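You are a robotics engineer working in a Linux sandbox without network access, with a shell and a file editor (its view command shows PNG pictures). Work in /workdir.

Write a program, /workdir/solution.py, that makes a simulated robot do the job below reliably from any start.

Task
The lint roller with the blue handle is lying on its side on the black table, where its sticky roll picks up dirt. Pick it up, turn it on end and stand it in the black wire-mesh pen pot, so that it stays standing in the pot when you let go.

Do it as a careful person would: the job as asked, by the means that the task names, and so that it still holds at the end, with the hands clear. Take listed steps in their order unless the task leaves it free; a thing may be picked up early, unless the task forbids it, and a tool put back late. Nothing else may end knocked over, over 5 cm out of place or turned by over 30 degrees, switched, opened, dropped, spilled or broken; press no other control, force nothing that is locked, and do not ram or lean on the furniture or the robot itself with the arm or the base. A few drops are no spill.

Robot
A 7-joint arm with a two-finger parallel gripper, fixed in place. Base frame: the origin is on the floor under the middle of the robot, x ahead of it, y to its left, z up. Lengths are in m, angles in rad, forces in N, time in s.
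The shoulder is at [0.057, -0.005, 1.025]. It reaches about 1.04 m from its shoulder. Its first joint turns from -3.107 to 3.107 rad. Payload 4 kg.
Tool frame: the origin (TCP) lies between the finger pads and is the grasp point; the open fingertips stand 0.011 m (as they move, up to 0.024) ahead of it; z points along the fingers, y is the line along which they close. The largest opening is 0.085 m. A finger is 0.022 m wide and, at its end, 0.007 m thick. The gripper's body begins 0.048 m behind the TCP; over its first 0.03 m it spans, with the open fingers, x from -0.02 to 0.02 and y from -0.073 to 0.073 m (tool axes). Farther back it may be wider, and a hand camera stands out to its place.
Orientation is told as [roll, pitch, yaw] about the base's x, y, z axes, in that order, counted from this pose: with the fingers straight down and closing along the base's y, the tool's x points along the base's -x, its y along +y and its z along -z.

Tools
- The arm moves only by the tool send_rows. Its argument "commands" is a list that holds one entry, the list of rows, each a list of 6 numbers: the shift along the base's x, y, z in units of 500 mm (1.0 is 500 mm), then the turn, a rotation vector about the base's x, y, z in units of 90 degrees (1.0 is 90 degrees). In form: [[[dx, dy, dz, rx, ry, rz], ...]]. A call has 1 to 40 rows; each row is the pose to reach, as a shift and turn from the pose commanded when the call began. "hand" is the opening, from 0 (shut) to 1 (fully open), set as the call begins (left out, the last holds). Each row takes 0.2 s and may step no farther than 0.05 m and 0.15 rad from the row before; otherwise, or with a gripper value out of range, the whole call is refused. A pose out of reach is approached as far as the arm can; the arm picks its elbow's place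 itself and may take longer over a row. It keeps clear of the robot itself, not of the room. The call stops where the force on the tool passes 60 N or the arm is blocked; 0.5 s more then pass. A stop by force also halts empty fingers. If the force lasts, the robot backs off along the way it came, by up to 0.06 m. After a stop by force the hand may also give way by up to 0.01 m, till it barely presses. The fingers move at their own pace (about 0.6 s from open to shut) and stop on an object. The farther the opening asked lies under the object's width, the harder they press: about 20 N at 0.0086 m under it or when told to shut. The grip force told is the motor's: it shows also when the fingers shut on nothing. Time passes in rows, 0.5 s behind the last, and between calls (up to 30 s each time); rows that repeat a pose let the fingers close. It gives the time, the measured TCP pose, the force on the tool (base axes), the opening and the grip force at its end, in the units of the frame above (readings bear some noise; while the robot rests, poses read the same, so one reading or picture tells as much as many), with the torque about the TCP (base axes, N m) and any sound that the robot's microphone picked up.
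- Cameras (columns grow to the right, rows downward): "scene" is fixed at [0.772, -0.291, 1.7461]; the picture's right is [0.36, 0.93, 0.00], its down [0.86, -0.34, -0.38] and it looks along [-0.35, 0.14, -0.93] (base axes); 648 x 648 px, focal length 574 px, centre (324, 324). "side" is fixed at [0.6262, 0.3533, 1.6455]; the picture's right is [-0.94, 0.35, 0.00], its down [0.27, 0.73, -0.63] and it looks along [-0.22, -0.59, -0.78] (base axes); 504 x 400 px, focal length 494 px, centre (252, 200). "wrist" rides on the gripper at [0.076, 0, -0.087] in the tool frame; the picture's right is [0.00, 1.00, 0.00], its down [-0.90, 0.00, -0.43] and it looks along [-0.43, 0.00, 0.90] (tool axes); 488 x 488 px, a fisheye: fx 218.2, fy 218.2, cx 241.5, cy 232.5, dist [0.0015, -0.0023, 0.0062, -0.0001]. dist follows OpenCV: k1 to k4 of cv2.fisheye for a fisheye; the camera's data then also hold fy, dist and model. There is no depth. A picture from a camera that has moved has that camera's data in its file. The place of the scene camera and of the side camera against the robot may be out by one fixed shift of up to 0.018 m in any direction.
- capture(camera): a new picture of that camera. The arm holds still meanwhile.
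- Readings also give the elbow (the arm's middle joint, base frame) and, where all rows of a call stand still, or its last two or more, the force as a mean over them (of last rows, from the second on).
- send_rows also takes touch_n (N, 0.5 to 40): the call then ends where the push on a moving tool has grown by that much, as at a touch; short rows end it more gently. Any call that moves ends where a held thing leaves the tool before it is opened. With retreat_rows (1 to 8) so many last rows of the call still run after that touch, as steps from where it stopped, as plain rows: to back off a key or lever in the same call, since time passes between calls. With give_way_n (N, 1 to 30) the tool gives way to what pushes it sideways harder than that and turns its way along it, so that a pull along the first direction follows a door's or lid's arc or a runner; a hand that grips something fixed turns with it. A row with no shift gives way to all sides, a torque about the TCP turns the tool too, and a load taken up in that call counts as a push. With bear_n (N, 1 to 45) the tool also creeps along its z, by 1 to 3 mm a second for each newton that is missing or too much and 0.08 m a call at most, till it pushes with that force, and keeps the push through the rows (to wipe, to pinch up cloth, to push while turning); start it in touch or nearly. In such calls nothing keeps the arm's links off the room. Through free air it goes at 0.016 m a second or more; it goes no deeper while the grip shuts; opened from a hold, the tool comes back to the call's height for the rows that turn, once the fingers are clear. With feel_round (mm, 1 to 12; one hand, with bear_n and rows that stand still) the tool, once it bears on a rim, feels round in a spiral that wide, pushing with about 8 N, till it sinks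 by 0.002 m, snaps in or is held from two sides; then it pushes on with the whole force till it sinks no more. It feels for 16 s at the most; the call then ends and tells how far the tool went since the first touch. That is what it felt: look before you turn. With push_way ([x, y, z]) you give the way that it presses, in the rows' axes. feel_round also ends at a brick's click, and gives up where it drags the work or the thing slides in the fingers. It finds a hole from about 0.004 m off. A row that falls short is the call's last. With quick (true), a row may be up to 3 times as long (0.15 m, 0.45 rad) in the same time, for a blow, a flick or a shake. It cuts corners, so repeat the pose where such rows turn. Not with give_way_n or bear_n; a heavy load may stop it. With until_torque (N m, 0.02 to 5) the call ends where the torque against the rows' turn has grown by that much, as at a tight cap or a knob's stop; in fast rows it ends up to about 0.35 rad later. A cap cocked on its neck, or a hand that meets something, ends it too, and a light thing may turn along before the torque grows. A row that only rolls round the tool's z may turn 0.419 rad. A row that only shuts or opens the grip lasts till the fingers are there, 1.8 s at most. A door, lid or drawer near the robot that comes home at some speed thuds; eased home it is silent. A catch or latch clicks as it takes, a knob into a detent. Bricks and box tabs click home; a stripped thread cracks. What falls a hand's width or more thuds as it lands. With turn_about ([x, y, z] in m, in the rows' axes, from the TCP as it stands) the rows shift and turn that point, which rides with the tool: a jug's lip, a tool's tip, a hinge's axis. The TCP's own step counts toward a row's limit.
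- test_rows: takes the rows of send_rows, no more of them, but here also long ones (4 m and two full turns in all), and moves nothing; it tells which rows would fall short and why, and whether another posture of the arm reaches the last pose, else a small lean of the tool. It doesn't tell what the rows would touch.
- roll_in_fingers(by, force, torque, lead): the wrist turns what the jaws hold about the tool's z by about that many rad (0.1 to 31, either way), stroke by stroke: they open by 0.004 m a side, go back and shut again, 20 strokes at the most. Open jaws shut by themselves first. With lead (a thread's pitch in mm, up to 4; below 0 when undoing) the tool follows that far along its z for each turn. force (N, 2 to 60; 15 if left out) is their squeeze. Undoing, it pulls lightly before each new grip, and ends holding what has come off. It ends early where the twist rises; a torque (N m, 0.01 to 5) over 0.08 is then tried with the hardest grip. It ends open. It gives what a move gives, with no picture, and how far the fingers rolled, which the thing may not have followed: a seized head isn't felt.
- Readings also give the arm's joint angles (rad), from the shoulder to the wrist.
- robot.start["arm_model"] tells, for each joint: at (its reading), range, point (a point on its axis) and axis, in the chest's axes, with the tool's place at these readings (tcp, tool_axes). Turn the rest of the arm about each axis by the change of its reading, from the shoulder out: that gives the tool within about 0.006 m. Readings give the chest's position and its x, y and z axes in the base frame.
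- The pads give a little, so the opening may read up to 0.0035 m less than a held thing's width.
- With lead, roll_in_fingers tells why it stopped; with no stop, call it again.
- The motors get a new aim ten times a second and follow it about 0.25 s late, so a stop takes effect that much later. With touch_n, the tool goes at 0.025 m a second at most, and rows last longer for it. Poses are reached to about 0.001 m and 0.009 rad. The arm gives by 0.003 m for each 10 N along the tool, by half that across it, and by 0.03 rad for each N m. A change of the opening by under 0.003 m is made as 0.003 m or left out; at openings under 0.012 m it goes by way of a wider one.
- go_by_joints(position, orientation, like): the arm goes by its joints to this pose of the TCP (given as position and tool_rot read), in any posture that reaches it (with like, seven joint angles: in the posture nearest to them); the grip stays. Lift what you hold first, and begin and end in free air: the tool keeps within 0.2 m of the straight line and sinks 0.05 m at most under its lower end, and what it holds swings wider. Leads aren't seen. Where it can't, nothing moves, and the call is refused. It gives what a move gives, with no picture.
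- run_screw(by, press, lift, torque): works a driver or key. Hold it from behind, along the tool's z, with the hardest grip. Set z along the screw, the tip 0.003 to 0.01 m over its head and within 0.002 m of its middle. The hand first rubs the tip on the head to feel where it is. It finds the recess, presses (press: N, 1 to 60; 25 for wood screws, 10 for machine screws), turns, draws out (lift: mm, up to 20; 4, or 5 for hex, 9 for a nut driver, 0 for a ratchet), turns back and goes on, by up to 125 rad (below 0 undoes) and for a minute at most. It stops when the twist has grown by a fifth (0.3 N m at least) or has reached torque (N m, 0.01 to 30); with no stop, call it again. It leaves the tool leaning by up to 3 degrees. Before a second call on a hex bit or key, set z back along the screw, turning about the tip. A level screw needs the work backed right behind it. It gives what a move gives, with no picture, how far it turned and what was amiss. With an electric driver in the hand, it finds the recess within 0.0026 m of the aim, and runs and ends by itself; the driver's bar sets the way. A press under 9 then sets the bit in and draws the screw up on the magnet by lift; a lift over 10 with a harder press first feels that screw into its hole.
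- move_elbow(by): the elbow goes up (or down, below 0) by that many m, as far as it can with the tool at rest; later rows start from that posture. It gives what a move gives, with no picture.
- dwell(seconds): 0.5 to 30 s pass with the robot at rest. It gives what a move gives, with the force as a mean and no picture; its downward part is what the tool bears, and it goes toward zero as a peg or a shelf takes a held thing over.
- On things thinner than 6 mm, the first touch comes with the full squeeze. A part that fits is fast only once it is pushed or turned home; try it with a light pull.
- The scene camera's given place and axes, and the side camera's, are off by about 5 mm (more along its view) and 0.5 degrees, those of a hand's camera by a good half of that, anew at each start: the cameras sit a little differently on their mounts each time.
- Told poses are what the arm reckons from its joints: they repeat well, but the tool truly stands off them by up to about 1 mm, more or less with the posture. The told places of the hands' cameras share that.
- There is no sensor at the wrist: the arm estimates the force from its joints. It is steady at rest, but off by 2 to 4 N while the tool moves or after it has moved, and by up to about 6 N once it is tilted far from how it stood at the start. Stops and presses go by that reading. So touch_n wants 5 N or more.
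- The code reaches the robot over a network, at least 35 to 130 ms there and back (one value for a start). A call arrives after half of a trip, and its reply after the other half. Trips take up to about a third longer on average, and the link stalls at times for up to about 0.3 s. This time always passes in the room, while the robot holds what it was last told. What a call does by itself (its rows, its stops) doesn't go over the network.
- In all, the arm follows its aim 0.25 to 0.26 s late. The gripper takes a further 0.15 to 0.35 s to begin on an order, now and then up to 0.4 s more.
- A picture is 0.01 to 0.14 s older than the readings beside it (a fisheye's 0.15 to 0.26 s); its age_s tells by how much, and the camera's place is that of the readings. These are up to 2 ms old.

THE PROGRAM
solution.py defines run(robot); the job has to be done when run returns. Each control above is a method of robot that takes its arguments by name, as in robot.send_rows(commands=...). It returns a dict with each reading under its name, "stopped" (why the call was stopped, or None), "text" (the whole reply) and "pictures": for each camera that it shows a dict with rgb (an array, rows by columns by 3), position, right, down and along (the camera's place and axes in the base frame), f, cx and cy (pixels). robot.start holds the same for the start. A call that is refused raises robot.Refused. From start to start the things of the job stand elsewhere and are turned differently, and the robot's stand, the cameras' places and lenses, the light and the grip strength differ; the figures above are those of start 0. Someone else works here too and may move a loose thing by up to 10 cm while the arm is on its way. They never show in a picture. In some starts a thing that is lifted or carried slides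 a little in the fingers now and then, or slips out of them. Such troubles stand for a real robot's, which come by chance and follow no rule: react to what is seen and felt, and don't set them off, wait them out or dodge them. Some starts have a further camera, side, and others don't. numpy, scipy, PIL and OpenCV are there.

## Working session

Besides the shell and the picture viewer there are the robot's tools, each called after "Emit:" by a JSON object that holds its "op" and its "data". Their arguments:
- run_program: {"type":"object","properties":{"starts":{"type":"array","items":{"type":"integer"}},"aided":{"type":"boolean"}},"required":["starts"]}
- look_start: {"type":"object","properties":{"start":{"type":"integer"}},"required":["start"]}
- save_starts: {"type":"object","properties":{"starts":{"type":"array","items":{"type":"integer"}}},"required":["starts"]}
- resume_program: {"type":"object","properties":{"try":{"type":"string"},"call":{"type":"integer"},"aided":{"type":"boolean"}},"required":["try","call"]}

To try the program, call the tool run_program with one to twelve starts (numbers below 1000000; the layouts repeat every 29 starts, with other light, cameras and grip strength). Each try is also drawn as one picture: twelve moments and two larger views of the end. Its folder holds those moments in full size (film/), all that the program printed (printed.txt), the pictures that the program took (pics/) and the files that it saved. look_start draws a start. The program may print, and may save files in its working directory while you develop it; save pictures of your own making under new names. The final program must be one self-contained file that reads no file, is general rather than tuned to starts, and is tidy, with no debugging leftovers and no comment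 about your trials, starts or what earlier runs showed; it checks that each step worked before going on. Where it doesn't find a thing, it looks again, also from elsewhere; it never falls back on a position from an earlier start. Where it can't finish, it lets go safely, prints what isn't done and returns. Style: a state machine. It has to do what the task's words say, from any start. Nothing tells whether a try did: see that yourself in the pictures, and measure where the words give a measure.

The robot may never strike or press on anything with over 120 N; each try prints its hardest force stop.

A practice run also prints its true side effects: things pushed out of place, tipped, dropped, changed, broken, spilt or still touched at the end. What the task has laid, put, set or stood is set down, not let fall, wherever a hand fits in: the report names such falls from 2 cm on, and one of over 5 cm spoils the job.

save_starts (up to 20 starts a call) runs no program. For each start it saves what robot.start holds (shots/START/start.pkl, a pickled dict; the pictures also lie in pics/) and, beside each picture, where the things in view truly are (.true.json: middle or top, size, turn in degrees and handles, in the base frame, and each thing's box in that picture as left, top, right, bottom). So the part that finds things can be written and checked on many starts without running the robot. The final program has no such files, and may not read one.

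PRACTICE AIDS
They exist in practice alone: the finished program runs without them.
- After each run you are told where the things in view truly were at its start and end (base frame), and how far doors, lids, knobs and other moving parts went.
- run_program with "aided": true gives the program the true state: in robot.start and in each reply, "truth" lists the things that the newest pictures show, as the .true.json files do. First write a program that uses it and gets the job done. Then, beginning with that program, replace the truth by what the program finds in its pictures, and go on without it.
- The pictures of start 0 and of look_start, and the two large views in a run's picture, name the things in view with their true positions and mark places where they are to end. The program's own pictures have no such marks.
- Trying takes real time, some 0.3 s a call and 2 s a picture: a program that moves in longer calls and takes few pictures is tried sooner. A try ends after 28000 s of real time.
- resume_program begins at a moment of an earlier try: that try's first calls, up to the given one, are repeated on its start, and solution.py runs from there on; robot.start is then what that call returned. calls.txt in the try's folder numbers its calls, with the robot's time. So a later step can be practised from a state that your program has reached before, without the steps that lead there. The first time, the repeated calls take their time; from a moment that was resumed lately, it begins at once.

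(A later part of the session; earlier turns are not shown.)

```bash
cd /workdir && sed -n 800,1160p solution.py
```

```text
    def grasp_costs(self, rollers, grips, wrist_sides):
        """The cost of each grasp, and the posture to hover in before it."""
        kinematics = self.kinematics
        grasps = grasp_pose(rollers, grips)
        path = self.descent(grasps)
        joints = kinematics.inverse(path[0], wrist_sides)
        costs = self.crowding(path) + kinematics.strain(joints)
        costs[length(kinematics.to_wrist(grasps)) > kinematics.reach - 0.01] = np.inf
        left = np.isfinite(costs)
        if left.any():
            costs[left] += kinematics.path_strain(joints[left], [chosen(pose, left) for pose in path])
        return costs, joints

    def grasps(self, roller, joints_now, failed):
        """A few ways to take the roller, the best first; those that suit standing it in the pot lead."""
        kinematics = self.kinematics
        grips, wrist_side, pot_costs, relay_costs = possible_grips(roller)
        costs, joints = self.grasp_costs(roller, grips, wrist_side)
        for_pot = np.isfinite(pot_costs) & ((costs < 4) | np.isinf(relay_costs))
        pot_costs += np.maximum(np.abs(joints[:, 4]) - 1.0, 0) * 2  # A wrist rolled far over cannot upend evenly.
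        costs += np.where(for_pot, pot_costs, 100 + relay_costs) + 0.15 * np.abs(joints - joints_now).max(1)
        costs += self.crowding([kinematics.forward(joints_now + share * (joints - joints_now))[2]
                                for share in (0.2, 0.4, 0.6, 0.8)], mind_pot=False).clip(max=20)

        def like(grip):
            alike = np.hypot(grips.lean - grip.lean, grips.bank - grip.bank) < np.radians(8)
            return alike & (grips.facing == grip.facing) & (grips.shift == grip.shift)

        for grip in failed:
            costs[like(grip)] = np.inf
        last_resorts = []
        for _ in range(12):
            i = costs.argmin()
            if np.isinf(costs[i]):
                break
            grip = chosen(grips, i)
            costs[like(grip) & (wrist_side == wrist_side[i])] = np.inf
            holding = kinematics.inverse(chosen(grasp_pose(roller, grip), None), wrist_side[i])[0]
            if for_pot[i] or self.relays(roller, grip, holding):
                yield Grasp(grip, joints[i], for_pot[i])
            elif self.relays(roller, grip, holding, over_pot=True):
                last_resorts.append(Grasp(grip, joints[i], False))
        yield from last_resorts

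    def spin(self, pose, joints_now):
        """The pose turned well round its own axis, whichever way there is more room; or None."""
        angles = np.array([-1.5, 1.5, -1.0, 1.0])
        positions = np.tile(pose.position, (4, 1))
        path = [Pose(positions, pose.tool @ turn(share * angles[:, None] * UP)) for share in (0.5, 1)]
        costs = self.crowding(path) + self.kinematics.path_strain(np.tile(joints_now, (4, 1)), path) - np.abs(angles)
        return chosen(path[-1], costs.argmin()) if np.isfinite(costs.min()) else None

    def relays(self, roller, grip, joints_now, over_pot=False):
        """Paths that lay the gripped roller down where it can be taken for the pot, the best first.

        They keep low and pass round the pot, unless `over_pot` lifts them clear of it.
        A roller that is propped on the pot keeps its slant until it has been drawn off.
        """
        neck = roller.middle + NECK * level(heading(roller.axis))
        offsets = np.arange(-0.36, 0.37, 0.04)
        x, y, swing = combinations(offsets, offsets, np.radians(np.arange(-180, 181, 15)))
        shift = np.stack([x, y, 0 * x], -1)

        def laid(share, index):
            bearing, pitch = heading(roller.axis) + share * swing[index], pitch_of(roller) * ramp(-share, -1.0, -0.5)
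            return on_table(neck + share * shift[index] - NECK * level(bearing), bearing, pitch)

        goals = laid(1.0, slice(None))
        costs = 5 * length(shift) + 0.6 * np.abs(swing)
        costs += shortfall(self.table.bare(spine(goals)).min(1), 0.08, 0.035)
        costs += shortfall(self.table.top(spine(goals)).min(1), 0.22, 0.08)
        costs += shortfall(gap_to_pot(spine(goals), self.pot).min(1), 0.16, 0.07)
        index = np.flatnonzero(np.isfinite(costs))
        if len(index):
            best = Grip(*np.outer(BEST_GRIP, np.ones(len(index))))
            costs[index] += 2 * np.minimum(*(self.grasp_costs(laid(1.0, index), best, side)[0] for side in (1, -1)))
        index = cheapest(costs, 300)
        if not len(index):
            return []
        costs, path, lift = costs[index], [], HIGH_CARRY_Z - TABLE_Z if over_pot else LOW_LIFT
        for share in np.linspace(0, 1, 13):
            carried = laid(share, index)
            path.append(grasp_pose(carried, grip._replace(bank=grip.bank * (1 - share))))
            bare = self.table.bare(spine(carried)).min(1)
            lift = np.maximum(lift, HIGH_LIFT * (bare < 0.02))
            costs += 0.4 * ramp(-bare, -0.05, 0.0)
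            if share > 0.2:
                nearness = shortfall(gap_to_pot(spine(carried), self.pot).min(1) - self.pot_doubt, 0.08, 0.035) / 3
                costs += nearness.clip(max=1) if over_pot else nearness
        path = [self.kinematics.pulled_in(raised(pose, lift), 0.008) for pose in path] + [raised(path[-1], 0.001)]
        whole = path + [backed(path[-1], 0.05), self.hover_pose(path[-1])]
        costs += self.crowding(whole) + self.kinematics.path_strain(np.tile(joints_now, (len(index), 1)), whole)
        return [[chosen(pose, i) for pose in path] for i in cheapest(costs, 8)]

    def look_pose(self, held, bearing, offset=(0.0, 0.0)):
        """Upright and higher than the pot, where the wrist camera sees both."""
        beside = offset[1] * level(bearing + np.pi / 2) - offset[0] * level(bearing)
        return upright_pose(held, self.pot + (HIGH_CARRY_Z - TABLE_Z) * UP + beside, bearing)

    def way_in(self, held, bearing):
        """Over the pot, down in it, and withdrawn from the standing roller."""
        down = upright_pose(held, self.pot, bearing)
        return [self.look_pose(held, bearing), down, backed(down, WITHDRAWAL)]

    def pot_distance(self, roller):
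        """How far the roller is from the pot, seen from above."""
        return length((spine(roller) - self.pot)[..., :2]).min(-1) - POT_RADIUS

    def lifted(self, held, pose, low=LOW_CARRY_Z):
        """The pose, at the height at which to carry the roller there; `low` holds over bare table."""
        roller = in_base(held, pose)
        clear = np.minimum(ramp(self.pot_distance(roller), 0.09, 0.14),
                           ramp(self.table.bare(spine(roller)).min(-1), 0.03, 0.07))
        lowest = np.minimum(spine(roller)[..., 2].min(-1) - ROLL_RADIUS * length(roller.axis[..., :2]),
                            (hand_balls(pose)[..., 2] - HAND_RADII).min(-1))
        return self.kinematics.pulled_in(raised(pose, HIGH_CARRY_Z + clear * (low - HIGH_CARRY_Z) - lowest))

    def upendings(self, held, pose_now, joints_now):
        """Ways to turn the roller on end over a free place beside the pot, the best first."""
        bearing, wrist_side, standoff, swing = combinations(BEARINGS, (0, 1, -1), (0.16, 0.24), (-0.8, 0.0, 0.8))
        place = self.pot + standoff[:, None] * level(heading(pose_now.position - self.pot) + swing)
        costs = 5 * standoff + shortfall(self.table.top(place), 0.18, 0.04) + ramp(-self.table.bare(place), -0.07, 0)
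        goal = upright_pose(held, place + (HIGH_CARRY_Z - TABLE_Z) * UP, bearing)
        path = [self.lifted(held, pose) for pose in self.sweep(held, joints_now, goal, wrist_side)] + [goal]
        return self.best_carries(held, joints_now, path, bearing, costs)

    def carries(self, held, joints_now, offset, failed):
        """Ways to bring the upright roller to where the pot can be seen under it, the best first."""
        bearing, wrist_side = combinations(BEARINGS, (0, 1, -1))
        costs = np.zeros(len(bearing))
        for tried in failed:
            costs += 5 * ramp(np.cos(bearing - tried), np.cos(0.7), np.cos(0.3))
        *sweep, goal = self.sweep(held, joints_now, self.look_pose(held, bearing, offset), wrist_side)
        path = [self.lifted(held, pose, HIGH_CARRY_Z) for pose in sweep] + [goal]
        return self.best_carries(held, joints_now, path, bearing, costs)

    def sweep(self, held, joints_now, goal, wrist_side):
        """Paths on which the roller's middle goes straight to the goals.

        The hand yaws and pitches evenly (`wrist_side` 0), or turns as an even motion of the joints would turn it.
        """
        kinematics = self.kinematics
        start, joints = kinematics.forward(joints_now[None])[2], kinematics.inverse(goal, wrist_side)
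        first, last = (Rotation.from_matrix(pose.tool).as_euler("ZXY") for pose in (start, goal))
        change = (last - first + np.pi) % (2 * np.pi) - np.pi
        path = []
        for share in np.linspace(0, 1, 13)[1:-1]:
            evenly = Rotation.from_euler("ZXY", first + share * change).as_matrix()
            by_joints = kinematics.forward(joints_now + share * (joints - joints_now))[2].tool
            tool = np.where(wrist_side[:, None, None] == 0, evenly, by_joints)
            middle = (1 - share) * in_base(held, start).middle + share * in_base(held, goal).middle
            path.append(Pose(middle - rotated(tool, held.middle), tool))
        return path + [goal]

    def best_carries(self, held, joints_now, path, bearing, costs):
        """Of many paths, those that leave the arm able to stand the roller in the pot, each with its bearing.

        In case the roller slides or falls, paths far from the pot and from the table's edge come first,
        and those that keep the hand from banking: between slanted pads it would swing aside and roll away.
        """
        way_in = self.way_in(held, bearing)
        costs = costs + self.kinematics.path_strain(np.tile(joints_now, (len(bearing), 1)), path + way_in)
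        costs += self.crowding(path) + self.crowding(way_in, mind_pot=False)
        for before, pose in zip([self.kinematics.forward(joints_now[None])[2]] + path, path):
            roller = in_base(held, pose)
            slid = Roller(roller.middle + 0.08 * roller.axis, roller.axis)
            near_pot = ramp(-np.minimum(self.pot_distance(roller), self.pot_distance(slid)), -0.13, -0.04)
            near_edge = ramp(-self.table.top(spine(roller)).min(1), -0.12, 0)
            banked = ramp(np.abs(pose.tool[:, 2, 1]), 0.17, 0.4)
            costs += (1.5 + 10 * (near_pot + near_edge + banked)) * travel(before, pose)
        return [(bearing[i], [chosen(pose, i) for pose in path]) for i in cheapest(costs, 12)]

    def lookouts(self, place, joints_now):
        """Poses with postures from which the wrist camera has a clear view of a place, the best first."""
        bearing, wrist_side = combinations(np.radians(np.arange(0, 360, 20)), (1, -1))
        ahead = level(bearing)
        above = Roller(np.append(place[:2], TABLE_Z + 0.3) - 0.18 * ahead, ahead)
        poses = grasp_pose(above, BEST_GRIP)
        pulled = self.kinematics.pulled_in(poses)
        joints = self.kinematics.inverse(pulled, wrist_side)
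        costs = self.kinematics.strain(joints) + self.crowding([pulled]) + 10 * length(pulled.position - poses.position)
        costs += 0.3 * np.abs(joints - joints_now).max(1)
        return [(chosen(pulled, i), joints[i]) for i in cheapest(costs, 4)]


# ---------------------------------------------------------------- the arm

TOOL_DOWN = np.diag([-1.0, 1.0, -1.0])
FULL_OPENING = 0.085
# Heights of the TCP at which the hand clears the pot, and a standing roller too.
FREE_HEIGHT, SAFE_HEIGHT = POT_RIM_Z + 0.09, POT_FLOOR_Z + 2 * HALF_LENGTH + 0.09


class Dropped(Exception):
    """The roller has left the fingers."""


class Arm:
    """The robot's controls, in terms of poses."""

    ROWS_PER_CALL = 34

    def __init__(self, robot):
        self.robot = robot
        self.fixed_cameras = [camera for camera in robot.start["pictures"] if camera != "wrist"]
        self.mount = None
        self.holding, self.trail = False, []
        self.note(robot.start)

    def note(self, reply):
        tool = Rotation.from_euler("xyz", reply["tool_rot"]).as_matrix() @ TOOL_DOWN
        self.pose = Pose(np.array(reply["position"], float), tool)
        self.joints = np.array(reply["joint angles"], float)
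        self.opening = reply["grip_width"]
        self.stopped = bool(reply.get("stopped"))
        if self.holding and self.opening < 0.013:
            self.holding = False
            raise Dropped

    def view(self, camera, picture):
        if camera != "wrist":
            return View(camera, picture)
        view = View(camera, picture, self.pose, self.opening)
        if self.mount is not None:
            view.position += self.pose.tool @ self.mount
        return view

    def look(self, camera):
        return self.view(camera, self.robot.capture(camera=camera)["pictures"][camera])

    def fixed_views(self):
        return (self.look(camera) for camera in self.fixed_cameras)

    def is_at(self, pose):
        return (length(pose.position - self.pose.position) < 0.005
                and length(turn_between(self.pose.tool, pose.tool)) < 0.04)

    def rows(self, path):
        rows, before = [], np.zeros(3)
        for pose in path:
            rotation = turn_between(self.pose.tool, pose.tool)
            before = min(rotation, rotation - 2 * np.pi * unit(rotation), key=lambda option: length(option - before))
            rows.append([*((pose.position - self.pose.position) / 0.5).tolist(), *(before / (np.pi / 2)).tolist()])
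        return [rows]

    def can_follow(self, path):
        try:
            return not self.robot.test_rows(commands=self.rows(path)).get("would fall short")
        except self.robot.Refused:
            return False

    def follow(self, path, step=0.026, touch=None):
        """Move through some poses, by about `step` a row; tells whether the last was reached.

        Free moves start and end softly.  With `touch` (N) the pace is even and a touch ends the move.
        """
        positions = np.array([pose.position for pose in [self.pose, *path]])
        tools = np.array([pose.tool for pose in [self.pose, *path]])
        spans = travel(Pose(positions[:-1], tools[:-1]), Pose(positions[1:], tools[1:])) / step
        marks = np.concatenate([[0], np.cumsum(spans + 1e-6)])
        turning = Slerp(marks, Rotation.from_matrix(tools))
        calls = int(np.ceil(marks[-1] / (self.ROWS_PER_CALL - 2)))
        shares = np.linspace(0, 1, int(np.ceil(marks[-1] / calls)) + 3)[1:]
        if touch is None:
            shares = shares ** 2 * (3 - 2 * shares)
        for call in range(calls):
            at = np.minimum((call + shares) / calls * marks[-1], marks[-1])
            places = np.stack([np.interp(at, marks, values) for values in positions.T], -1)
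            poses = [Pose(*pair) for pair in zip(places, turning(at).as_matrix())]
            options = {} if touch is None else {"touch_n": touch}
            self.note(self.robot.send_rows(commands=self.rows(poses), **options))
            if self.holding:
                self.trail += [pose for pose, mark in zip(path, marks[1:]) if at[0] <= mark < at[-1]] + [self.pose]
            if self.stopped or not self.is_at(poses[-1]):
                return False
        return True

    def swing_to(self, pose, joints):
        """Go through free air to a pose, in the posture nearest to `joints`; tells whether it was reached."""
        orientation = Rotation.from_matrix(pose.tool @ TOOL_DOWN).as_euler("xyz")
        try:
            self.note(self.robot.go_by_joints(position=pose.position.tolist(), orientation=orientation.tolist(),
                                              like=joints.tolist()))
        except self.robot.Refused:
            return False
        return self.is_at(pose)

    def set_hand(self, opening):
        self.holding = False
        self.note(self.robot.send_rows(commands=[[[0.0] * 6] * 5], hand=opening / FULL_OPENING))

    def grip(self):
        """Shut the hand; tells whether it holds something as thick as the handle."""
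        self.set_hand(0.0)
        self.holding, self.trail = 0.016 < self.opening < 0.034, [self.pose]
        return self.holding

    def rest(self, seconds):
        self.note(self.robot.dwell(seconds=seconds))


# ---------------------------------------------------------------- the job

class State(Enum):
    SURVEY = "finding the roller and the pot"
    SEARCH = "looking for the roller and the pot from elsewhere"
    APPROACH = "reaching the roller"
    INSPECT = "measuring the roller's place"
    TAKE = "taking the handle"
    RELAY = "bringing the roller within better reach"
    LAY_DOWN = "laying the roller down again"
    LIFT = "lifting the roller"
    UPEND = "turning the roller on end beside the pot"
    SET_DOWN = "setting the roller down to take it anew"
    CARRY = "bringing the roller over the pot"
    ALIGN = "centring the roller over the pot"
    LOWER = "lowering the roller into the pot"
    SEAT = "setting the roller on the pot's floor"
    RELEASE = "letting go of the roller"
    VERIFY = "seeing that the roller stands in the pot"
    RECOVER = "getting clear after a mishap"
    GIVE_UP = "giving up"
    END = "the end"


class Job:
    """The state machine.  Each state's method does one step, checks it and returns the next state."""

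    MOST_VISITS = 30
    MOVED_AT_MOST = 0.15
    CLOSE_DOUBT, WRIST_DOUBT, FIXED_DOUBT = 0.004, 0.006, 0.025

    def __init__(self, robot):
        self.robot = robot
        self.arm = Arm(robot)
        self.kinematics = Kinematics(robot.start)
        self.planner = Planner(self.kinematics)
        self.visits = Counter()
        self.trouble = ""
        self.pot_sightings = {}
        self.roller = None
        self.grasp, self.failed_grips, self.missed_takes = None, [], 0
        self.held, self.laying_height, self.upending_place = None, None, None
        self.bearing, self.failed_bearings = None, []
        self.blind_looks, self.corrections = 0, 0

    def run(self):
        state = State.SURVEY
        while state is not State.END:
            self.visits[state] += 1
            if self.visits[state] > self.MOST_VISITS:
                self.trouble, state = f"no success in {state.value}", State.GIVE_UP
            try:
                state = getattr(self, state.name.lower())()
            except (Dropped, self.robot.Refused):
                state = State.END if state is State.GIVE_UP else State.RECOVER

    # Steps that several states share.

    def see_pot(self, view, roller, anywhere=False):
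        """Bring the pot's place up to date from a view; tells whether the view shows it."""
```

```bash
cd /workdir && sed -n 1160,1503p solution.py
```

```text
        """Bring the pot's place up to date from a view; tells whether the view shows it."""
        planner = self.planner
        anywhere = anywhere or planner.pot is None
        centre, reach = (self.kinematics.shoulder, 1.0) if anywhere else (planner.pot, self.MOVED_AT_MOST)
        place = find_pot(view, centre, reach, roller)
        if place is None:
            return False
        before = self.pot_sightings.get(view.camera, planner.pot)
        if view.hand is not None:
            planner.pot, planner.pot_doubt = place, self.WRIST_DOUBT
        elif planner.pot is None or length(place - before) > (0.006 if view.camera in self.pot_sightings else 0.04):
            planner.pot, planner.pot_doubt = place, self.FIXED_DOUBT
        self.pot_sightings[view.camera] = place
        return True

    def check_pot(self, view, roller):
        """Look for the pot in a wrist view, else with the fixed cameras; tells how far it has moved."""
        before = self.planner.pot
        any(self.see_pot(each, roller) for each in itertools.chain([view], self.arm.fixed_views()))
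        return length(self.planner.pot - before)

    def see_roller(self, view, reach):
        """The roller in a wrist view, propped on the pot or on the table near its last place; or None."""
        return find_propped_roller(view, self.planner.pot) or find_resting_roller(view, self.roller.middle, reach)

    def see_held(self):
        """Measure how the roller sits in the fingers.  Gives the view, or None if it does not show that."""
        view = self.arm.look("wrist")
        held = find_held_roller(view, self.held)
        if held is None:
            self.arm.rest(0.5)  # A fresh reading tells whether the roller is still there.
            return None
        self.held = held
        return view

    def held_foot(self):
        return foot_of(in_base(self.held, self.arm.pose))

    def seated_pose(self):
        return upright_pose(self.held, np.append(self.planner.pot[:2], POT_FLOOR_Z), self.bearing)

    def clear_rim(self):
        """Go straight up till the held roller is well above the pot."""
        lacking = HIGH_CARRY_Z - self.held_foot()[2]
        if lacking > 0.005:
            self.arm.follow([raised(self.arm.pose, lacking)], step=0.01)

    def rise(self, height=FREE_HEIGHT):
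        """Go up to this height of the TCP, drawing in only as far as the reach demands."""
        lacking = height - self.arm.pose.position[2]
        return lacking < 0.005 or self.arm.follow(
            [self.kinematics.pulled_in(raised(self.arm.pose, share * lacking), margin)
             for share, margin in ((0.15, 0.002), (0.5, 0.01), (1.0, 0.015))], step=0.018)

    def let_go(self, opening, distance):
        self.arm.set_hand(opening)
        return self.arm.follow([backed(self.arm.pose, distance)], step=0.012)

    def choose_carry(self, options):
        """The first of these paths that the arm can follow, and go on from into the pot; or None."""
        for bearing, path in options:
            if self.arm.can_follow(path + self.planner.way_in(self.held, bearing)):
                self.bearing, self.corrections = bearing, 0
                return path
        self.trouble = "the arm cannot hold the roller upright over the pot"
        return None

    def stands_in_pot(self, view):
        """Whether a wrist view shows that; in the fixed cameras the white arm could pass for the roll."""
        roller = find_potted_roller(view, self.planner.pot)
        return (roller is not None and self.see_pot(view, roller)
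                and length((foot_of(roller) - self.planner.pot)[:2]) < POT_RADIUS - 0.01)

    def calibrate(self, view, roller):
        """Learn where the wrist camera truly sits from a second view, with the hand turned about its axis."""
        home = self.arm.pose
        spun = self.planner.spin(home, self.arm.joints)
        if spun is not None and self.arm.follow([spun]):
            second = self.arm.look("wrist")
            self.arm.mount = mount_error([view, second], roller)
            self.see_pot(second, roller)
        self.arm.follow([home])

    def grip_handle(self):
        """From just short of the handle: look once more, close in and grip.  Tells whether it is held as meant."""
        arm = self.arm
        view = arm.look("wrist")
        roller = self.see_roller(view, 0.12) or refit_resting_roller(view, self.roller)
        if roller is None or displacement(roller, self.roller) > 0.012 or self.check_pot(view, roller) > 0.02:
            return False
        self.roller, pose = roller, grasp_pose(roller, self.grasp.grip)
        if not (arm.follow([backed(pose, 0.035), pose], step=0.005, touch=8) and arm.grip()):
            return False
        meant = self.held = in_tool(roller, arm.pose)
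        return self.see_held() is not None and abs((self.held.middle - meant.middle) @ meant.axis) < 0.012

    # The states.

    def survey(self):
        arm, planner = self.arm, self.planner
        if self.visits[State.SURVEY] == 1:
            views = [arm.view(camera, self.robot.start["pictures"][camera]) for camera in arm.fixed_cameras + ["wrist"]]
        else:
            views = [*arm.fixed_views(), arm.look("wrist")]
        sightings = (find_resting_roller(view, self.kinematics.shoulder, 1.15) for view in views)
        roller = next((found for found in sightings if found is not None), None)
        if any(self.see_pot(view, roller) for view in views):
            self.see_pot(views[-1], roller)
        if planner.pot is None:
            return State.SEARCH
        if self.stands_in_pot(views[-1]):
            return State.VERIFY
        if roller is not None:
            roller = find_resting_roller(views[-1], roller.middle, HALF_LENGTH + 0.03) or roller
        roller = find_propped_roller(views[-1], planner.pot) or roller
        if roller is None or gap_to_pot(spine(roller), planner.pot).min() <= 0:
            return State.SEARCH
        if planner.table is None:
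            planner.table = TableMap(views, roller, planner.pot, arm.pose)
        self.roller, self.failed_grips = roller, []
        return State.APPROACH

    def search(self):
        scene = View("scene", self.robot.start["pictures"]["scene"])
        middle = scene.position + scene.axes[2] * (TABLE_Z - scene.position[2]) / scene.axes[2, 2]
        turn_index = self.visits[State.SEARCH] - 1
        swing, distance = (0.0, -0.45, 0.45)[turn_index % 3], (0.7, 0.5, 0.9)[turn_index // 3 % 3]
        shoulder = self.kinematics.shoulder
        place = shoulder + distance * level(heading(middle - shoulder) + swing)
        if self.planner.pot is not None and turn_index % 4 == 0:
            place = self.planner.pot
        self.rise(SAFE_HEIGHT)
        any(self.arm.swing_to(pose, joints) for pose, joints in self.planner.lookouts(place, self.arm.joints))
        return State.SURVEY

    def approach(self):
        self.rise(SAFE_HEIGHT if pitch_of(self.roller) > 0.1 else FREE_HEIGHT)
        for self.grasp in self.planner.grasps(self.roller, self.arm.joints, self.failed_grips):
            pose = grasp_pose(self.roller, self.grasp.grip)
            if self.arm.swing_to(self.planner.hover_pose(pose), self.grasp.joints):
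                if self.arm.can_follow(self.planner.descent(pose)):
                    return State.INSPECT
                self.failed_grips.append(self.grasp.grip)
        return State.SEARCH

    def inspect(self):
        view = self.arm.look("wrist")
        roller = self.see_roller(view, self.MOVED_AT_MOST + HALF_LENGTH)
        if roller is None:
            return State.SEARCH if self.visits[State.INSPECT] % 2 == 0 else State.SURVEY
        moved = displacement(roller, self.roller)
        if self.arm.mount is None and moved < 0.05 and self.visits[State.INSPECT] < 5:
            self.calibrate(view, roller)
            return State.INSPECT
        self.roller = roller
        if self.check_pot(view, roller) > 0.012 or moved > 0.008:
            return State.APPROACH
        return State.TAKE

    def take(self):
        arm, grip = self.arm, self.grasp.grip
        hover, between, ready = self.planner.descent(grasp_pose(self.roller, grip))[:3]
        arm.set_hand(GRASP_OPENING)
        if arm.follow([hover, between, ready]) and self.grip_handle():
            self.missed_takes = 0
            return State.LIFT if self.grasp.for_pot else State.RELAY
        arm.set_hand(GRASP_OPENING)
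        arm.follow([backed(arm.pose, 0.03), between, hover], step=0.015)
        self.missed_takes += 1
        if self.missed_takes % 2:
            return State.INSPECT
        self.failed_grips.append(grip)
        return State.APPROACH

    def relay(self):
        arm = self.arm
        paths = (path for over_pot in (False, True)
                 for path in self.planner.relays(self.roller, self.grasp.grip, arm.joints, over_pot))
        path = next((path for path in paths if arm.can_follow(path)), None)
        if path is None:
            self.failed_grips.append(self.grasp.grip)
            self.laying_height = arm.trail[0].position[2]
        else:
            self.failed_grips, self.laying_height = [], path[-1].position[2]
            arm.follow(path[:-1], step=0.02)
        return State.LAY_DOWN

    def lay_down(self):
        arm = self.arm
        arm.follow([raised(arm.pose, self.laying_height - arm.pose.position[2])], step=0.003, touch=6)
        if arm.pose.position[2] > self.laying_height + 0.02 and self.visits[State.LAY_DOWN] % 3:
            return State.LAY_DOWN
        laid = in_base(self.held, arm.pose)
        self.roller = on_table(laid.middle, heading(laid.axis), 0.0)
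        self.let_go(GRASP_OPENING, 0.05)
        arm.follow([self.planner.hover_pose(self.arm.pose)])
        roller = self.see_roller(arm.look("wrist"), self.MOVED_AT_MOST + HALF_LENGTH)
        if roller is None:
            return State.SURVEY
        self.roller = roller
        return State.APPROACH

    def lift(self):
        self.failed_bearings, self.blind_looks = [], 0
        self.planner.pot_doubt = max(self.planner.pot_doubt, self.WRIST_DOUBT)
        self.rise(self.planner.lifted(self.held, self.arm.pose).position[2])
        view = self.see_held()
        if view is None:
            self.arm.follow([self.kinematics.pulled_in(raised(self.arm.pose, 0.04))])
            return State.LIFT if self.visits[State.LIFT] % 3 else State.UPEND
        self.check_pot(view, in_base(self.held, self.arm.pose))
        return State.UPEND

    def upend(self):
        arm = self.arm
        path = self.choose_carry(self.planner.upendings(self.held, arm.pose, arm.joints))
        if path is None:
            return State.GIVE_UP
        self.upending_place = np.append(in_base(self.held, path[-1]).middle[:2], TABLE_Z)
        reached = arm.follow(path, step=0.022)
        view = self.see_held()
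        if view is None or -self.held.middle @ self.held.axis < TAIL:
            return State.SET_DOWN
        self.check_pot(view, in_base(self.held, arm.pose))
        return State.CARRY if reached else State.UPEND

    def set_down(self):
        arm = self.arm
        stood = upright_pose(self.held, self.upending_place, self.bearing)
        above = raised(stood, max(self.held_foot()[2] - TABLE_Z, 0.03))
        if np.isfinite(self.planner.crowding([chosen(stood, None)])[0]) and arm.can_follow([above, stood]):
            arm.follow([above], step=0.01)
        arm.follow([raised(arm.pose, TABLE_Z - 0.005 - self.held_foot()[2])], step=0.002, touch=6)
        arm.set_hand(GRASP_OPENING)
        return State.RECOVER

    def carry(self):
        arm = self.arm
        self.clear_rim()
        offset = LOOK_OFFSETS[self.blind_looks % len(LOOK_OFFSETS)]
        path = self.choose_carry(self.planner.carries(self.held, arm.joints, offset, self.failed_bearings))
        if path is None:
            return State.GIVE_UP
        return State.ALIGN if arm.follow(path, step=0.018) else State.CARRY

    def align(self):
        arm, planner = self.arm, self.planner
        view = self.see_held()
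        roller = in_base(self.held, arm.pose)
        if view is not None and self.see_pot(view, roller):
            planner.pot_doubt = self.CLOSE_DOUBT
        else:
            any(self.see_pot(each, roller, anywhere=self.blind_looks > 2) for each in arm.fixed_views())
        if view is None or planner.pot_doubt > self.CLOSE_DOUBT:
            self.blind_looks += 1
            if self.blind_looks > 3 * len(LOOK_OFFSETS):
                self.trouble = "the wrist camera does not show both the held roller and the pot"
                return State.GIVE_UP
            if self.blind_looks % 3 == 0:
                self.failed_bearings.append(self.bearing)
            return State.CARRY
        way_in = planner.way_in(self.held, self.bearing)
        if not arm.can_follow(way_in):
            self.failed_bearings.append(self.bearing)
            return State.CARRY
        tolerance = min(0.004 + 0.001 * self.corrections, 0.008)
        if length((self.held_foot() - planner.pot)[:2]) < tolerance and roller.axis[2] < -np.cos(12 * tolerance):
            return State.LOWER
        self.corrections += 1
        self.clear_rim()
        arm.follow(way_in[:1], step=0.015)
        return State.ALIGN

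    def lower(self):
        arm = self.arm
        seated = self.seated_pose()
        centred = raised(seated, arm.pose.position[2] - seated.position[2])
        touch = min(4 + self.visits[State.LOWER], 8)  # The force reading wavers, so each new try allows for more.
        arm.follow([centred, raised(seated, 0.012)], step=0.005, touch=touch)
        view = self.see_held() or arm.look("wrist")
        height = self.held_foot()[2]
        if height < POT_FLOOR_Z + 0.04:
            if mesh_covers(view, in_base(self.held, arm.pose)):
                return State.SEAT
        elif height < POT_RIM_Z - 0.02 and self.visits[State.LOWER] % 3:
            return State.LOWER  # Past the rim, a light touch is no reason to turn back.
        self.clear_rim()
        self.planner.pot_doubt = self.WRIST_DOUBT
        if self.visits[State.LOWER] % 2:
            return State.ALIGN
        self.failed_bearings.append(self.bearing)
        return State.CARRY

    def seat(self):
        arm, seated = self.arm, self.seated_pose()
        if self.held_foot()[2] > POT_FLOOR_Z + 0.008:
            arm.follow([raised(seated, 0.007)], step=0.002, touch=5)
        arm.follow([raised(seated, -0.007)], step=0.001, touch=5)
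        touched = arm.stopped
        self.see_held()
        if self.held_foot()[2] < POT_FLOOR_Z + (0.012 if touched else -0.005):
            return State.RELEASE
        if self.visits[State.SEAT] % 3:
            return State.SEAT
        self.clear_rim()
        return State.ALIGN

    def release(self):
        self.let_go(FULL_OPENING, WITHDRAWAL)
        self.arm.follow([self.kinematics.pulled_in(raised(self.arm.pose, 0.06))], step=0.015)
        return State.VERIFY

    def verify(self):
        self.arm.rest(1.0)
        if self.stands_in_pot(self.arm.look("wrist")):
            print("Done: the lint roller stands in the pen pot.")
            return State.END
        self.rise(SAFE_HEIGHT)
        return State.SURVEY

    def recover(self):
        if self.arm.holding:
            return State.LIFT if self.grasp.for_pot else State.RELAY
        self.let_go(GRASP_OPENING, 0.04)
        self.rise(SAFE_HEIGHT)
        self.arm.rest(1.5)
        return State.SURVEY

    def give_up(self):
        print(f"Not done: the lint roller is not seen standing in the pen pot ({self.trouble}).")
        arm = self.arm
        if arm.holding:
            if gap_to_pot(self.held_foot() + 0.02 * UP, self.planner.pot) > 0:
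                taken = arm.trail[0]
                way_back = [pose for pose in arm.trail[::-1] if pose.position[2] > taken.position[2] + 0.015]
                arm.follow(way_back or [arm.pose])
                arm.follow([taken], step=0.004, touch=6)
            self.let_go(GRASP_OPENING, 0.06)
        self.rise()
        return State.END


def run(robot):
    Job(robot).run()
```

```bash
cd /workdir && python - <<'EOF'
import ast,re,collections
src=open('solution.py').read()
t=ast.parse(src)
names=collections.Counter(re.findall(r'[A-Za-z_][A-Za-z_0-9]*',src))
for n in ast.walk(t):
    if isinstance(n,(ast.FunctionDef,ast.ClassDef)) and names[n.name]<2: print('once',n.name)
for n in t.body:
    if isinstance(n,ast.Assign):
        for x in ast.walk(n.targets[0]):
            if isinstance(x,ast.Name) and names[x.id]<2: print('const once',x.id)
for n in ast.walk(t):
    if isinstance(n,ast.Attribute) and isinstance(n.ctx,ast.Store) and names[n.attr]<2: print('attr once',n.attr)
EOF
cp solution.py final_039.py; cp -r src src_v10; md5sum solution.py
```

```text
once survey
once search
once approach
once inspect
once relay
once lay_down
once set_down
once align
once seat
once release
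once verify
once recover
once give_up
cc702f751933592e4881ab0b2ab7e603  solution.py
```

Emit:
{"op": "run_program", "data": {"starts": [354,355,356,357,358,359,360,361,362,363,364,365]}}

```text
start 354: the program ran to its end; ended at 210 s after 143 calls; force stops 0; side effects: none; picture: runs/039_start354/film.png
truly, at the start (base frame, m): lint roller middle [0.765, 0.021, 0.786], turned 74.0 degrees; pen pot middle [0.592, -0.138, 0.809], turned 115.0 degrees
truly, at the end (base frame, m): lint roller middle [0.591, -0.132, 0.872], turned -80.0 degrees; pen pot middle [0.591, -0.133, 0.809], turned 115.0 degrees; sticky roll middle [0.591, -0.132, 0.818], turned to -7.9 degrees (shut 0.0, open 360.0); wave transfer middle [0.715, 0.145, 0.76], its own corners [[0.67, 0.199, 0.76], [0.661, 0.099, 0.76], [0.76, 0.091, 0.76], [0.769, 0.19, 0.76]], 100% lying open; flower transfer middle [0.72, 0.27, 0.76], its own corners [[0.665, 0.314, 0.76], [0.676, 0.215, 0.76], [0.775, 0.225, 0.76], [0.765, 0.325, 0.76]], 100% lying open; blank fabric patch middle [0.835, 0.215, 0.761], its own corners [[0.792, 0.257, 0.761], [0.798, 0.167, 0.761], [0.878, 0.173, 0.761], [0.872, 0.263, 0.761]], 100% lying open
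truly, parts that move: sticky roll turns from 0 (shut) to 360 (open) degrees: 0 at the start, -8.5 to 1.1 on the way, -7.9 at the end
Done: the lint roller stands in the pen pot.

start 355: the program ran to its end; ended at 95 s after 56 calls; force stops 0; side effects: none; picture: runs/039_start355/film.png
truly, at the start (base frame, m): lint roller middle [0.865, -0.084, 0.786], turned 91.0 degrees; pen pot middle [0.475, -0.084, 0.809], turned -131.0 degrees
truly, at the end (base frame, m): lint roller middle [0.473, -0.087, 0.872], turned 5.0 degrees; pen pot middle [0.475, -0.084, 0.809], turned -131.0 degrees; sticky roll middle [0.473, -0.087, 0.818], turned to 0.6 degrees (shut 0.0, open 360.0); wave transfer middle [0.765, 0.145, 0.76], its own corners [[0.72, 0.199, 0.76], [0.711, 0.099, 0.76], [0.81, 0.091, 0.76], [0.819, 0.19, 0.76]], 100% lying open
truly, parts that move: sticky roll turns from 0 (shut) to 360 (open) degrees: 0 at the start, -0.8 to 1.9 on the way, 0.6 at the end
Done: the lint roller stands in the pen pot.

start 356: the program ran to its end; ended at 105 s after 55 calls; force stops 0; side effects: none; picture: runs/039_start356/film.png
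truly, at the start (base frame, m): lint roller middle [0.865, -0.066, 0.786], turned -103.0 degrees; pen pot middle [0.65, -0.174, 0.809], turned -115.0 degrees
truly, at the end (base frame, m): lint roller middle [0.649, -0.174, 0.872], turned 25.0 degrees; pen pot middle [0.65, -0.174, 0.809], turned -115.0 degrees; sticky roll middle [0.649, -0.174, 0.818], turned to -48.1 degrees (shut 0.0, open 360.0)
truly, parts that move: sticky roll turns from 0 (shut) to 360 (open) degrees: 0 at the start, -48.1 to 2.6 on the way, -48.1 at the end
Done: the lint roller stands in the pen pot.

start 357: the program ran to its end; ended at 113 s after 68 calls; force stops 0; side effects: none; picture: runs/039_start357/film.png
truly, at the start (base frame, m): lint roller middle [0.755, -0.216, 0.786], turned 28.0 degrees; pen pot middle [0.543, -0.083, 0.809], turned -129.0 degrees
truly, at the end (base frame, m): lint roller middle [0.543, -0.082, 0.872], turned -18.0 degrees; pen pot middle [0.543, -0.083, 0.809], turned -129.0 degrees; sticky roll middle [0.543, -0.082, 0.818], turned to 7.1 degrees (shut 0.0, open 360.0)
truly, parts that move: sticky roll turns from 0 (shut) to 360 (open) degrees: 0 at the start, -1.7 to 7.1 on the way, 7.1 at the end
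Done: the lint roller stands in the pen pot.

start 358: the program ran to its end; ended at 77 s after 38 calls; force stops 0; side effects: none; picture: runs/039_start358/film.png
truly, at the start (base frame, m): lint roller middle [0.692, 0.11, 0.786], turned 139.0 degrees; pen pot middle [0.461, -0.099, 0.809], turned -38.0 degrees
truly, at the end (base frame, m): lint roller middle [0.46, -0.101, 0.872], turned 67.0 degrees; pen pot middle [0.461, -0.099, 0.809], turned -38.0 degrees; sticky roll middle [0.46, -0.101, 0.818], turned to -8.4 degrees (shut 0.0, open 360.0); wave transfer middle [0.765, 0.145, 0.76], its own corners [[0.72, 0.199, 0.76], [0.711, 0.099, 0.76], [0.81, 0.091, 0.76], [0.819, 0.19, 0.76]], 100% lying open
truly, parts that move: sticky roll turns from 0 (shut) to 360 (open) degrees: 0 at the start, -8.4 to 0 on the way, -8.4 at the end
Done: the lint roller stands in the pen pot.

start 359: the program ran to its end; ended at 98 s after 54 calls; force stops 0; side effects: none; picture: runs/039_start359/film.png
truly, at the start (base frame, m): lint roller middle [0.851, 0.014, 0.786], turned -129.0 degrees; pen pot middle [0.526, -0.065, 0.809], turned -150.0 degrees
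truly, at the end (base frame, m): lint roller middle [0.527, -0.062, 0.872], turned 34.0 degrees; pen pot middle [0.526, -0.065, 0.809], turned -150.0 degrees; sticky roll middle [0.527, -0.062, 0.818], turned to -0.6 degrees (shut 0.0, open 360.0)
truly, parts that move: sticky roll turns from 0 (shut) to 360 (open) degrees: 0 at the start, -0.9 to 3 on the way, -0.6 at the end
Done: the lint roller stands in the pen pot.

start 360: the program ran to its end; ended at 101 s after 56 calls; force stops 0; side effects: none; picture: runs/039_start360/film.png
truly, at the start (base frame, m): lint roller middle [0.76, -0.093, 0.786], turned -147.0 degrees; pen pot middle [0.595, 0.03, 0.809], turned 169.0 degrees; sticky roll middle [0.715, -0.123, 0.786], turned to 0.0 degrees (shut 0.0, open 360.0)
truly, at the end (base frame, m): lint roller middle [0.594, 0.033, 0.872], turned -91.0 degrees; pen pot middle [0.595, 0.03, 0.809], turned 169.0 degrees; sticky roll middle [0.594, 0.033, 0.818], turned to 0.8 degrees (shut 0.0, open 360.0); wave transfer middle [0.815, 0.195, 0.76], its own corners [[0.77, 0.249, 0.76], [0.761, 0.149, 0.76], [0.86, 0.141, 0.76], [0.869, 0.24, 0.76]], 100% lying open
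truly, parts that move: sticky roll turns from 0 (shut) to 360 (open) degrees: 0 at the start, -0.6 to 0.8 on the way, 0.8 at the end
Done: the lint roller stands in the pen pot.

start 361: the program ran to its end; ended at 127 s after 88 calls; force stops 0; side effects: none; picture: runs/039_start361/film.png
truly, at the start (base frame, m): lint roller middle [0.885, 0.154, 0.786], turned 42.0 degrees; pen pot middle [0.652, 0.118, 0.809], turned -28.0 degrees
truly, at the end (base frame, m): lint roller middle [0.651, 0.118, 0.872], turned 95.0 degrees; pen pot middle [0.652, 0.118, 0.809], turned -28.0 degrees; sticky roll middle [0.651, 0.118, 0.818], turned to 8.6 degrees (shut 0.0, open 360.0); wave transfer middle [0.765, 0.195, 0.76], its own corners [[0.72, 0.249, 0.76], [0.711, 0.149, 0.76], [0.81, 0.141, 0.76], [0.819, 0.24, 0.76]], 100% lying open; flower transfer middle [0.77, 0.32, 0.76], its own corners [[0.715, 0.364, 0.76], [0.726, 0.265, 0.76], [0.825, 0.275, 0.76], [0.815, 0.375, 0.76]], 100% lying open; blank fabric patch middle [0.885, 0.265, 0.761], its own corners [[0.842, 0.307, 0.761], [0.848, 0.217, 0.761], [0.928, 0.223, 0.761], [0.922, 0.312, 0.761]], 100% lying open
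truly, parts that move: sticky roll turns from 0 (shut) to 360 (open) degrees: 0 at the start, 0 to 11.2 on the way, 8.6 at the end
Done: the lint roller stands in the pen pot.

start 362: the program ran to its end; ended at 65 s after 43 calls; force stops 0; side effects: none; picture: runs/039_start362/film.png
truly, at the start (base frame, m): lint roller middle [0.762, -0.159, 0.786], turned 24.0 degrees; pen pot middle [0.449, -0.119, 0.809], turned 127.0 degrees
truly, at the end (base frame, m): lint roller middle [0.447, -0.122, 0.872], turned -174.0 degrees; pen pot middle [0.449, -0.119, 0.809], turned 127.0 degrees; sticky roll middle [0.447, -0.122, 0.818], turned to 0.4 degrees (shut 0.0, open 360.0); wave transfer middle [0.715, 0.195, 0.76], its own corners [[0.67, 0.249, 0.76], [0.661, 0.149, 0.76], [0.76, 0.141, 0.76], [0.769, 0.24, 0.76]], 100% lying open
truly, parts that move: sticky roll turns from 0 (shut) to 360 (open) degrees: 0 at the start, 0 to 0.4 on the way, 0.4 at the end
Done: the lint roller stands in the pen pot.

start 363: the program ran to its end; ended at 143 s after 89 calls; force stops 0; side effects: none; picture: runs/039_start363/film.png
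truly, at the start (base frame, m): lint roller middle [0.715, 0.214, 0.786], turned 75.0 degrees; pen pot middle [0.263, 0.228, 0.809], turned 70.0 degrees
truly, at the end (base frame, m): lint roller middle [0.26, 0.231, 0.872], turned 131.0 degrees; pen pot middle [0.263, 0.228, 0.809], turned 70.0 degrees; sticky roll middle [0.26, 0.231, 0.818], turned to -14.9 degrees (shut 0.0, open 360.0); wave transfer middle [0.565, 0.345, 0.76], its own corners [[0.52, 0.399, 0.76], [0.511, 0.299, 0.76], [0.611, 0.291, 0.76], [0.619, 0.39, 0.76]], 100% lying open
truly, parts that move: sticky roll turns from 0 (shut) to 360 (open) degrees: 0 at the start, -16.1 to 0.1 on the way, -14.9 at the end
Done: the lint roller stands in the pen pot.

start 364: the program ran to its end; ended at 107 s after 61 calls; force stops 0; side effects: none; picture: runs/039_start364/film.png
truly, at the start (base frame, m): lint roller middle [0.776, 0.04, 0.786], turned 179.0 degrees; pen pot middle [0.605, 0.188, 0.809], turned 174.0 degrees
truly, at the end (base frame, m): lint roller middle [0.604, 0.192, 0.872], turned -95.0 degrees; pen pot middle [0.605, 0.188, 0.809], turned 174.0 degrees; sticky roll middle [0.604, 0.192, 0.818], turned to -0.4 degrees (shut 0.0, open 360.0); wave transfer middle [0.765, 0.195, 0.76], its own corners [[0.72, 0.249, 0.76], [0.711, 0.149, 0.76], [0.81, 0.141, 0.76], [0.819, 0.24, 0.76]], 100% lying open; flower transfer middle [0.77, 0.32, 0.76], its own corners [[0.715, 0.364, 0.76], [0.726, 0.265, 0.76], [0.825, 0.275, 0.76], [0.815, 0.375, 0.76]], 100% lying open; blank fabric patch middle [0.885, 0.265, 0.761], its own corners [[0.842, 0.307, 0.761], [0.848, 0.217, 0.761], [0.928, 0.223, 0.761], [0.922, 0.312, 0.761]], 100% lying open
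truly, parts that move: sticky roll turns from 0 (shut) to 360 (open) degrees: 0 at the start, -1.5 to 0.1 on the way, -0.4 at the end
Done: the lint roller stands in the pen pot.

start 365: the program ran to its end; ended at 113 s after 75 calls; force stops 0; side effects: none; picture: runs/039_start365/film.png
truly, at the start (base frame, m): lint roller middle [0.687, -0.063, 0.786], turned -92.0 degrees; pen pot middle [0.478, -0.008, 0.809], turned 115.0 degrees; sticky roll middle [0.686, -0.117, 0.786], turned to 0.0 degrees (shut 0.0, open 360.0)
truly, at the end (base frame, m): lint roller middle [0.478, -0.005, 0.872], turned -106.0 degrees; pen pot middle [0.478, -0.008, 0.809], turned 115.0 degrees; sticky roll middle [0.478, -0.005, 0.818], turned to 6.9 degrees (shut 0.0, open 360.0)
truly, parts that move: sticky roll turns from 0 (shut) to 360 (open) degrees: 0 at the start, -4.9 to 6.9 on the way, 6.9 at the end
Done: the lint roller stands in the pen pot.
```

```bash
cd /workdir && for d in runs/039_start*; do echo "$d dwell=$(grep -c dwell $d/calls.txt) lines=$(wc -l < $d/calls.txt)"; done; cat runs/039_start354/calls.txt | cut -c1-200
```

```text
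runs/039_start354 dwell=6 lines=143
runs/039_start355 dwell=1 lines=56
runs/039_start356 dwell=1 lines=55
runs/039_start357 dwell=3 lines=68
runs/039_start358 dwell=1 lines=38
runs/039_start359 dwell=1 lines=54
runs/039_start360 dwell=1 lines=56
runs/039_start361 dwell=3 lines=88
runs/039_start362 dwell=1 lines=43
runs/039_start363 dwell=3 lines=89
runs/039_start364 dwell=1 lines=61
runs/039_start365 dwell=3 lines=75
1 16.3 s go_by_joints
2 16.5 s test_rows
3 16.6 s capture
4 20.4 s send_rows
5 20.5 s capture
6 24.3 s send_rows
7 24.4 s capture
8 24.8 s capture
9 26.4 s go_by_joints
10 26.5 s test_rows
11 26.7 s capture
12 27.1 s capture
13 29.4 s send_rows
14 31.6 s send_rows
15 31.7 s capture
16 32.1 s capture
17 35.0 s send_rows
18 37.2 s send_rows
19 37.4 s capture
20 39.4 s send_rows
21 41.6 s send_rows
22 43.5 s send_rows
23 46.5 s send_rows
24 48.6 s dwell
25 48.7 s capture
26 48.9 s capture
27 49.0 s capture
28 51.0 s go_by_joints
29 51.1 s test_rows
30 51.2 s capture
31 51.6 s capture
32 53.3 s send_rows
33 55.5 s send_rows
34 55.7 s capture
35 56.0 s capture
36 59.0 s send_rows
37 61.0 s send_rows
38 61.1 s capture
39 63.7 s send_rows
40 65.7 s send_rows
41 67.5 s send_rows
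42 70.3 s send_rows
43 72.5 s dwell
44 72.6 s capture
45 72.7 s capture
46 72.9 s capture
47 75.2 s go_by_joints
48 75.4 s test_rows
49 75.5 s capture
50 75.9 s capture
51 77.6 s send_rows
52 79.8 s send_rows
53 79.9 s capture
54 80.3 s capture
55 83.2 s send_rows
56 85.2 s send_rows
57 85.3 s capture
58 87.8 s send_rows
59 90.0 s send_rows
60 91.9 s send_rows
61 94.7 s send_rows
62 96.8 s dwell
63 96.9 s capture
64 97.1 s capture
65 97.2 s capture
66 99.3 s go_by_joints
67 99.5 s test_rows
68 99.6 s capture
69 99.9 s capture
70 101.6 s send_rows
71 103.8 s send_rows
72 104.0 s capture
73 104.3 s capture
74 107.2 s send_rows
75 109.4 s send_rows
76 109.5 s capture
77 111.4 s send_rows
78 113.7 s send_rows
79 115.5 s send_rows
80 118.7 s send_rows
81 120.8 s dwell
82 121.0 s capture
83 121.1 s capture
84 121.2 s capture
85 123.3 s go_by_joints
86 123.4 s test_rows
87 123.5 s capture
88 123.8 s capture
89 125.5 s send_rows
90 127.9 s send_rows
91 128.1 s capture
92 128.3 s capture
93 131.3 s send_rows
94 133.3 s send_rows
95 133.4 s capture
96 136.0 s send_rows
97 136.1 s capture
98 136.7 s capture
99 137.1 s test_rows
100 143.9 s send_rows
101 144.0 s capture
102 144.5 s test_rows
103 146.4 s send_rows
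104 153.3 s send_rows
105 155.3 s send_rows
106 156.9 s send_rows
107 158.8 s send_rows
108 160.6 s send_rows
109 162.7 s dwell
110 162.8 s capture
111 163.0 s capture
112 163.1 s capture
113 166.2 s go_by_joints
114 166.3 s test_rows
115 166.4 s capture
116 168.5 s send_rows
117 170.7 s send_rows
118 170.8 s capture
119 173.8 s send_rows
120 176.0 s send_rows
121 176.1 s capture
122 178.3 s send_rows
123 178.5 s capture
124 179.2 s test_rows
125 180.8 s send_rows
126 181.0 s capture
127 181.6 s test_rows
128 184.4 s send_rows
129 184.6 s capture
130 185.1 s test_rows
131 186.4 s send_rows
132 186.5 s capture
133 187.1 s test_rows
134 192.7 s send_rows
135 192.8 s capture
136 197.8 s send_rows
137 200.6 s send_rows
138 200.7 s capture
139 203.3 s send_rows
140 206.4 s send_rows
141 208.4 s send_rows
142 210.0 s dwell
143 210.1 s capture
```

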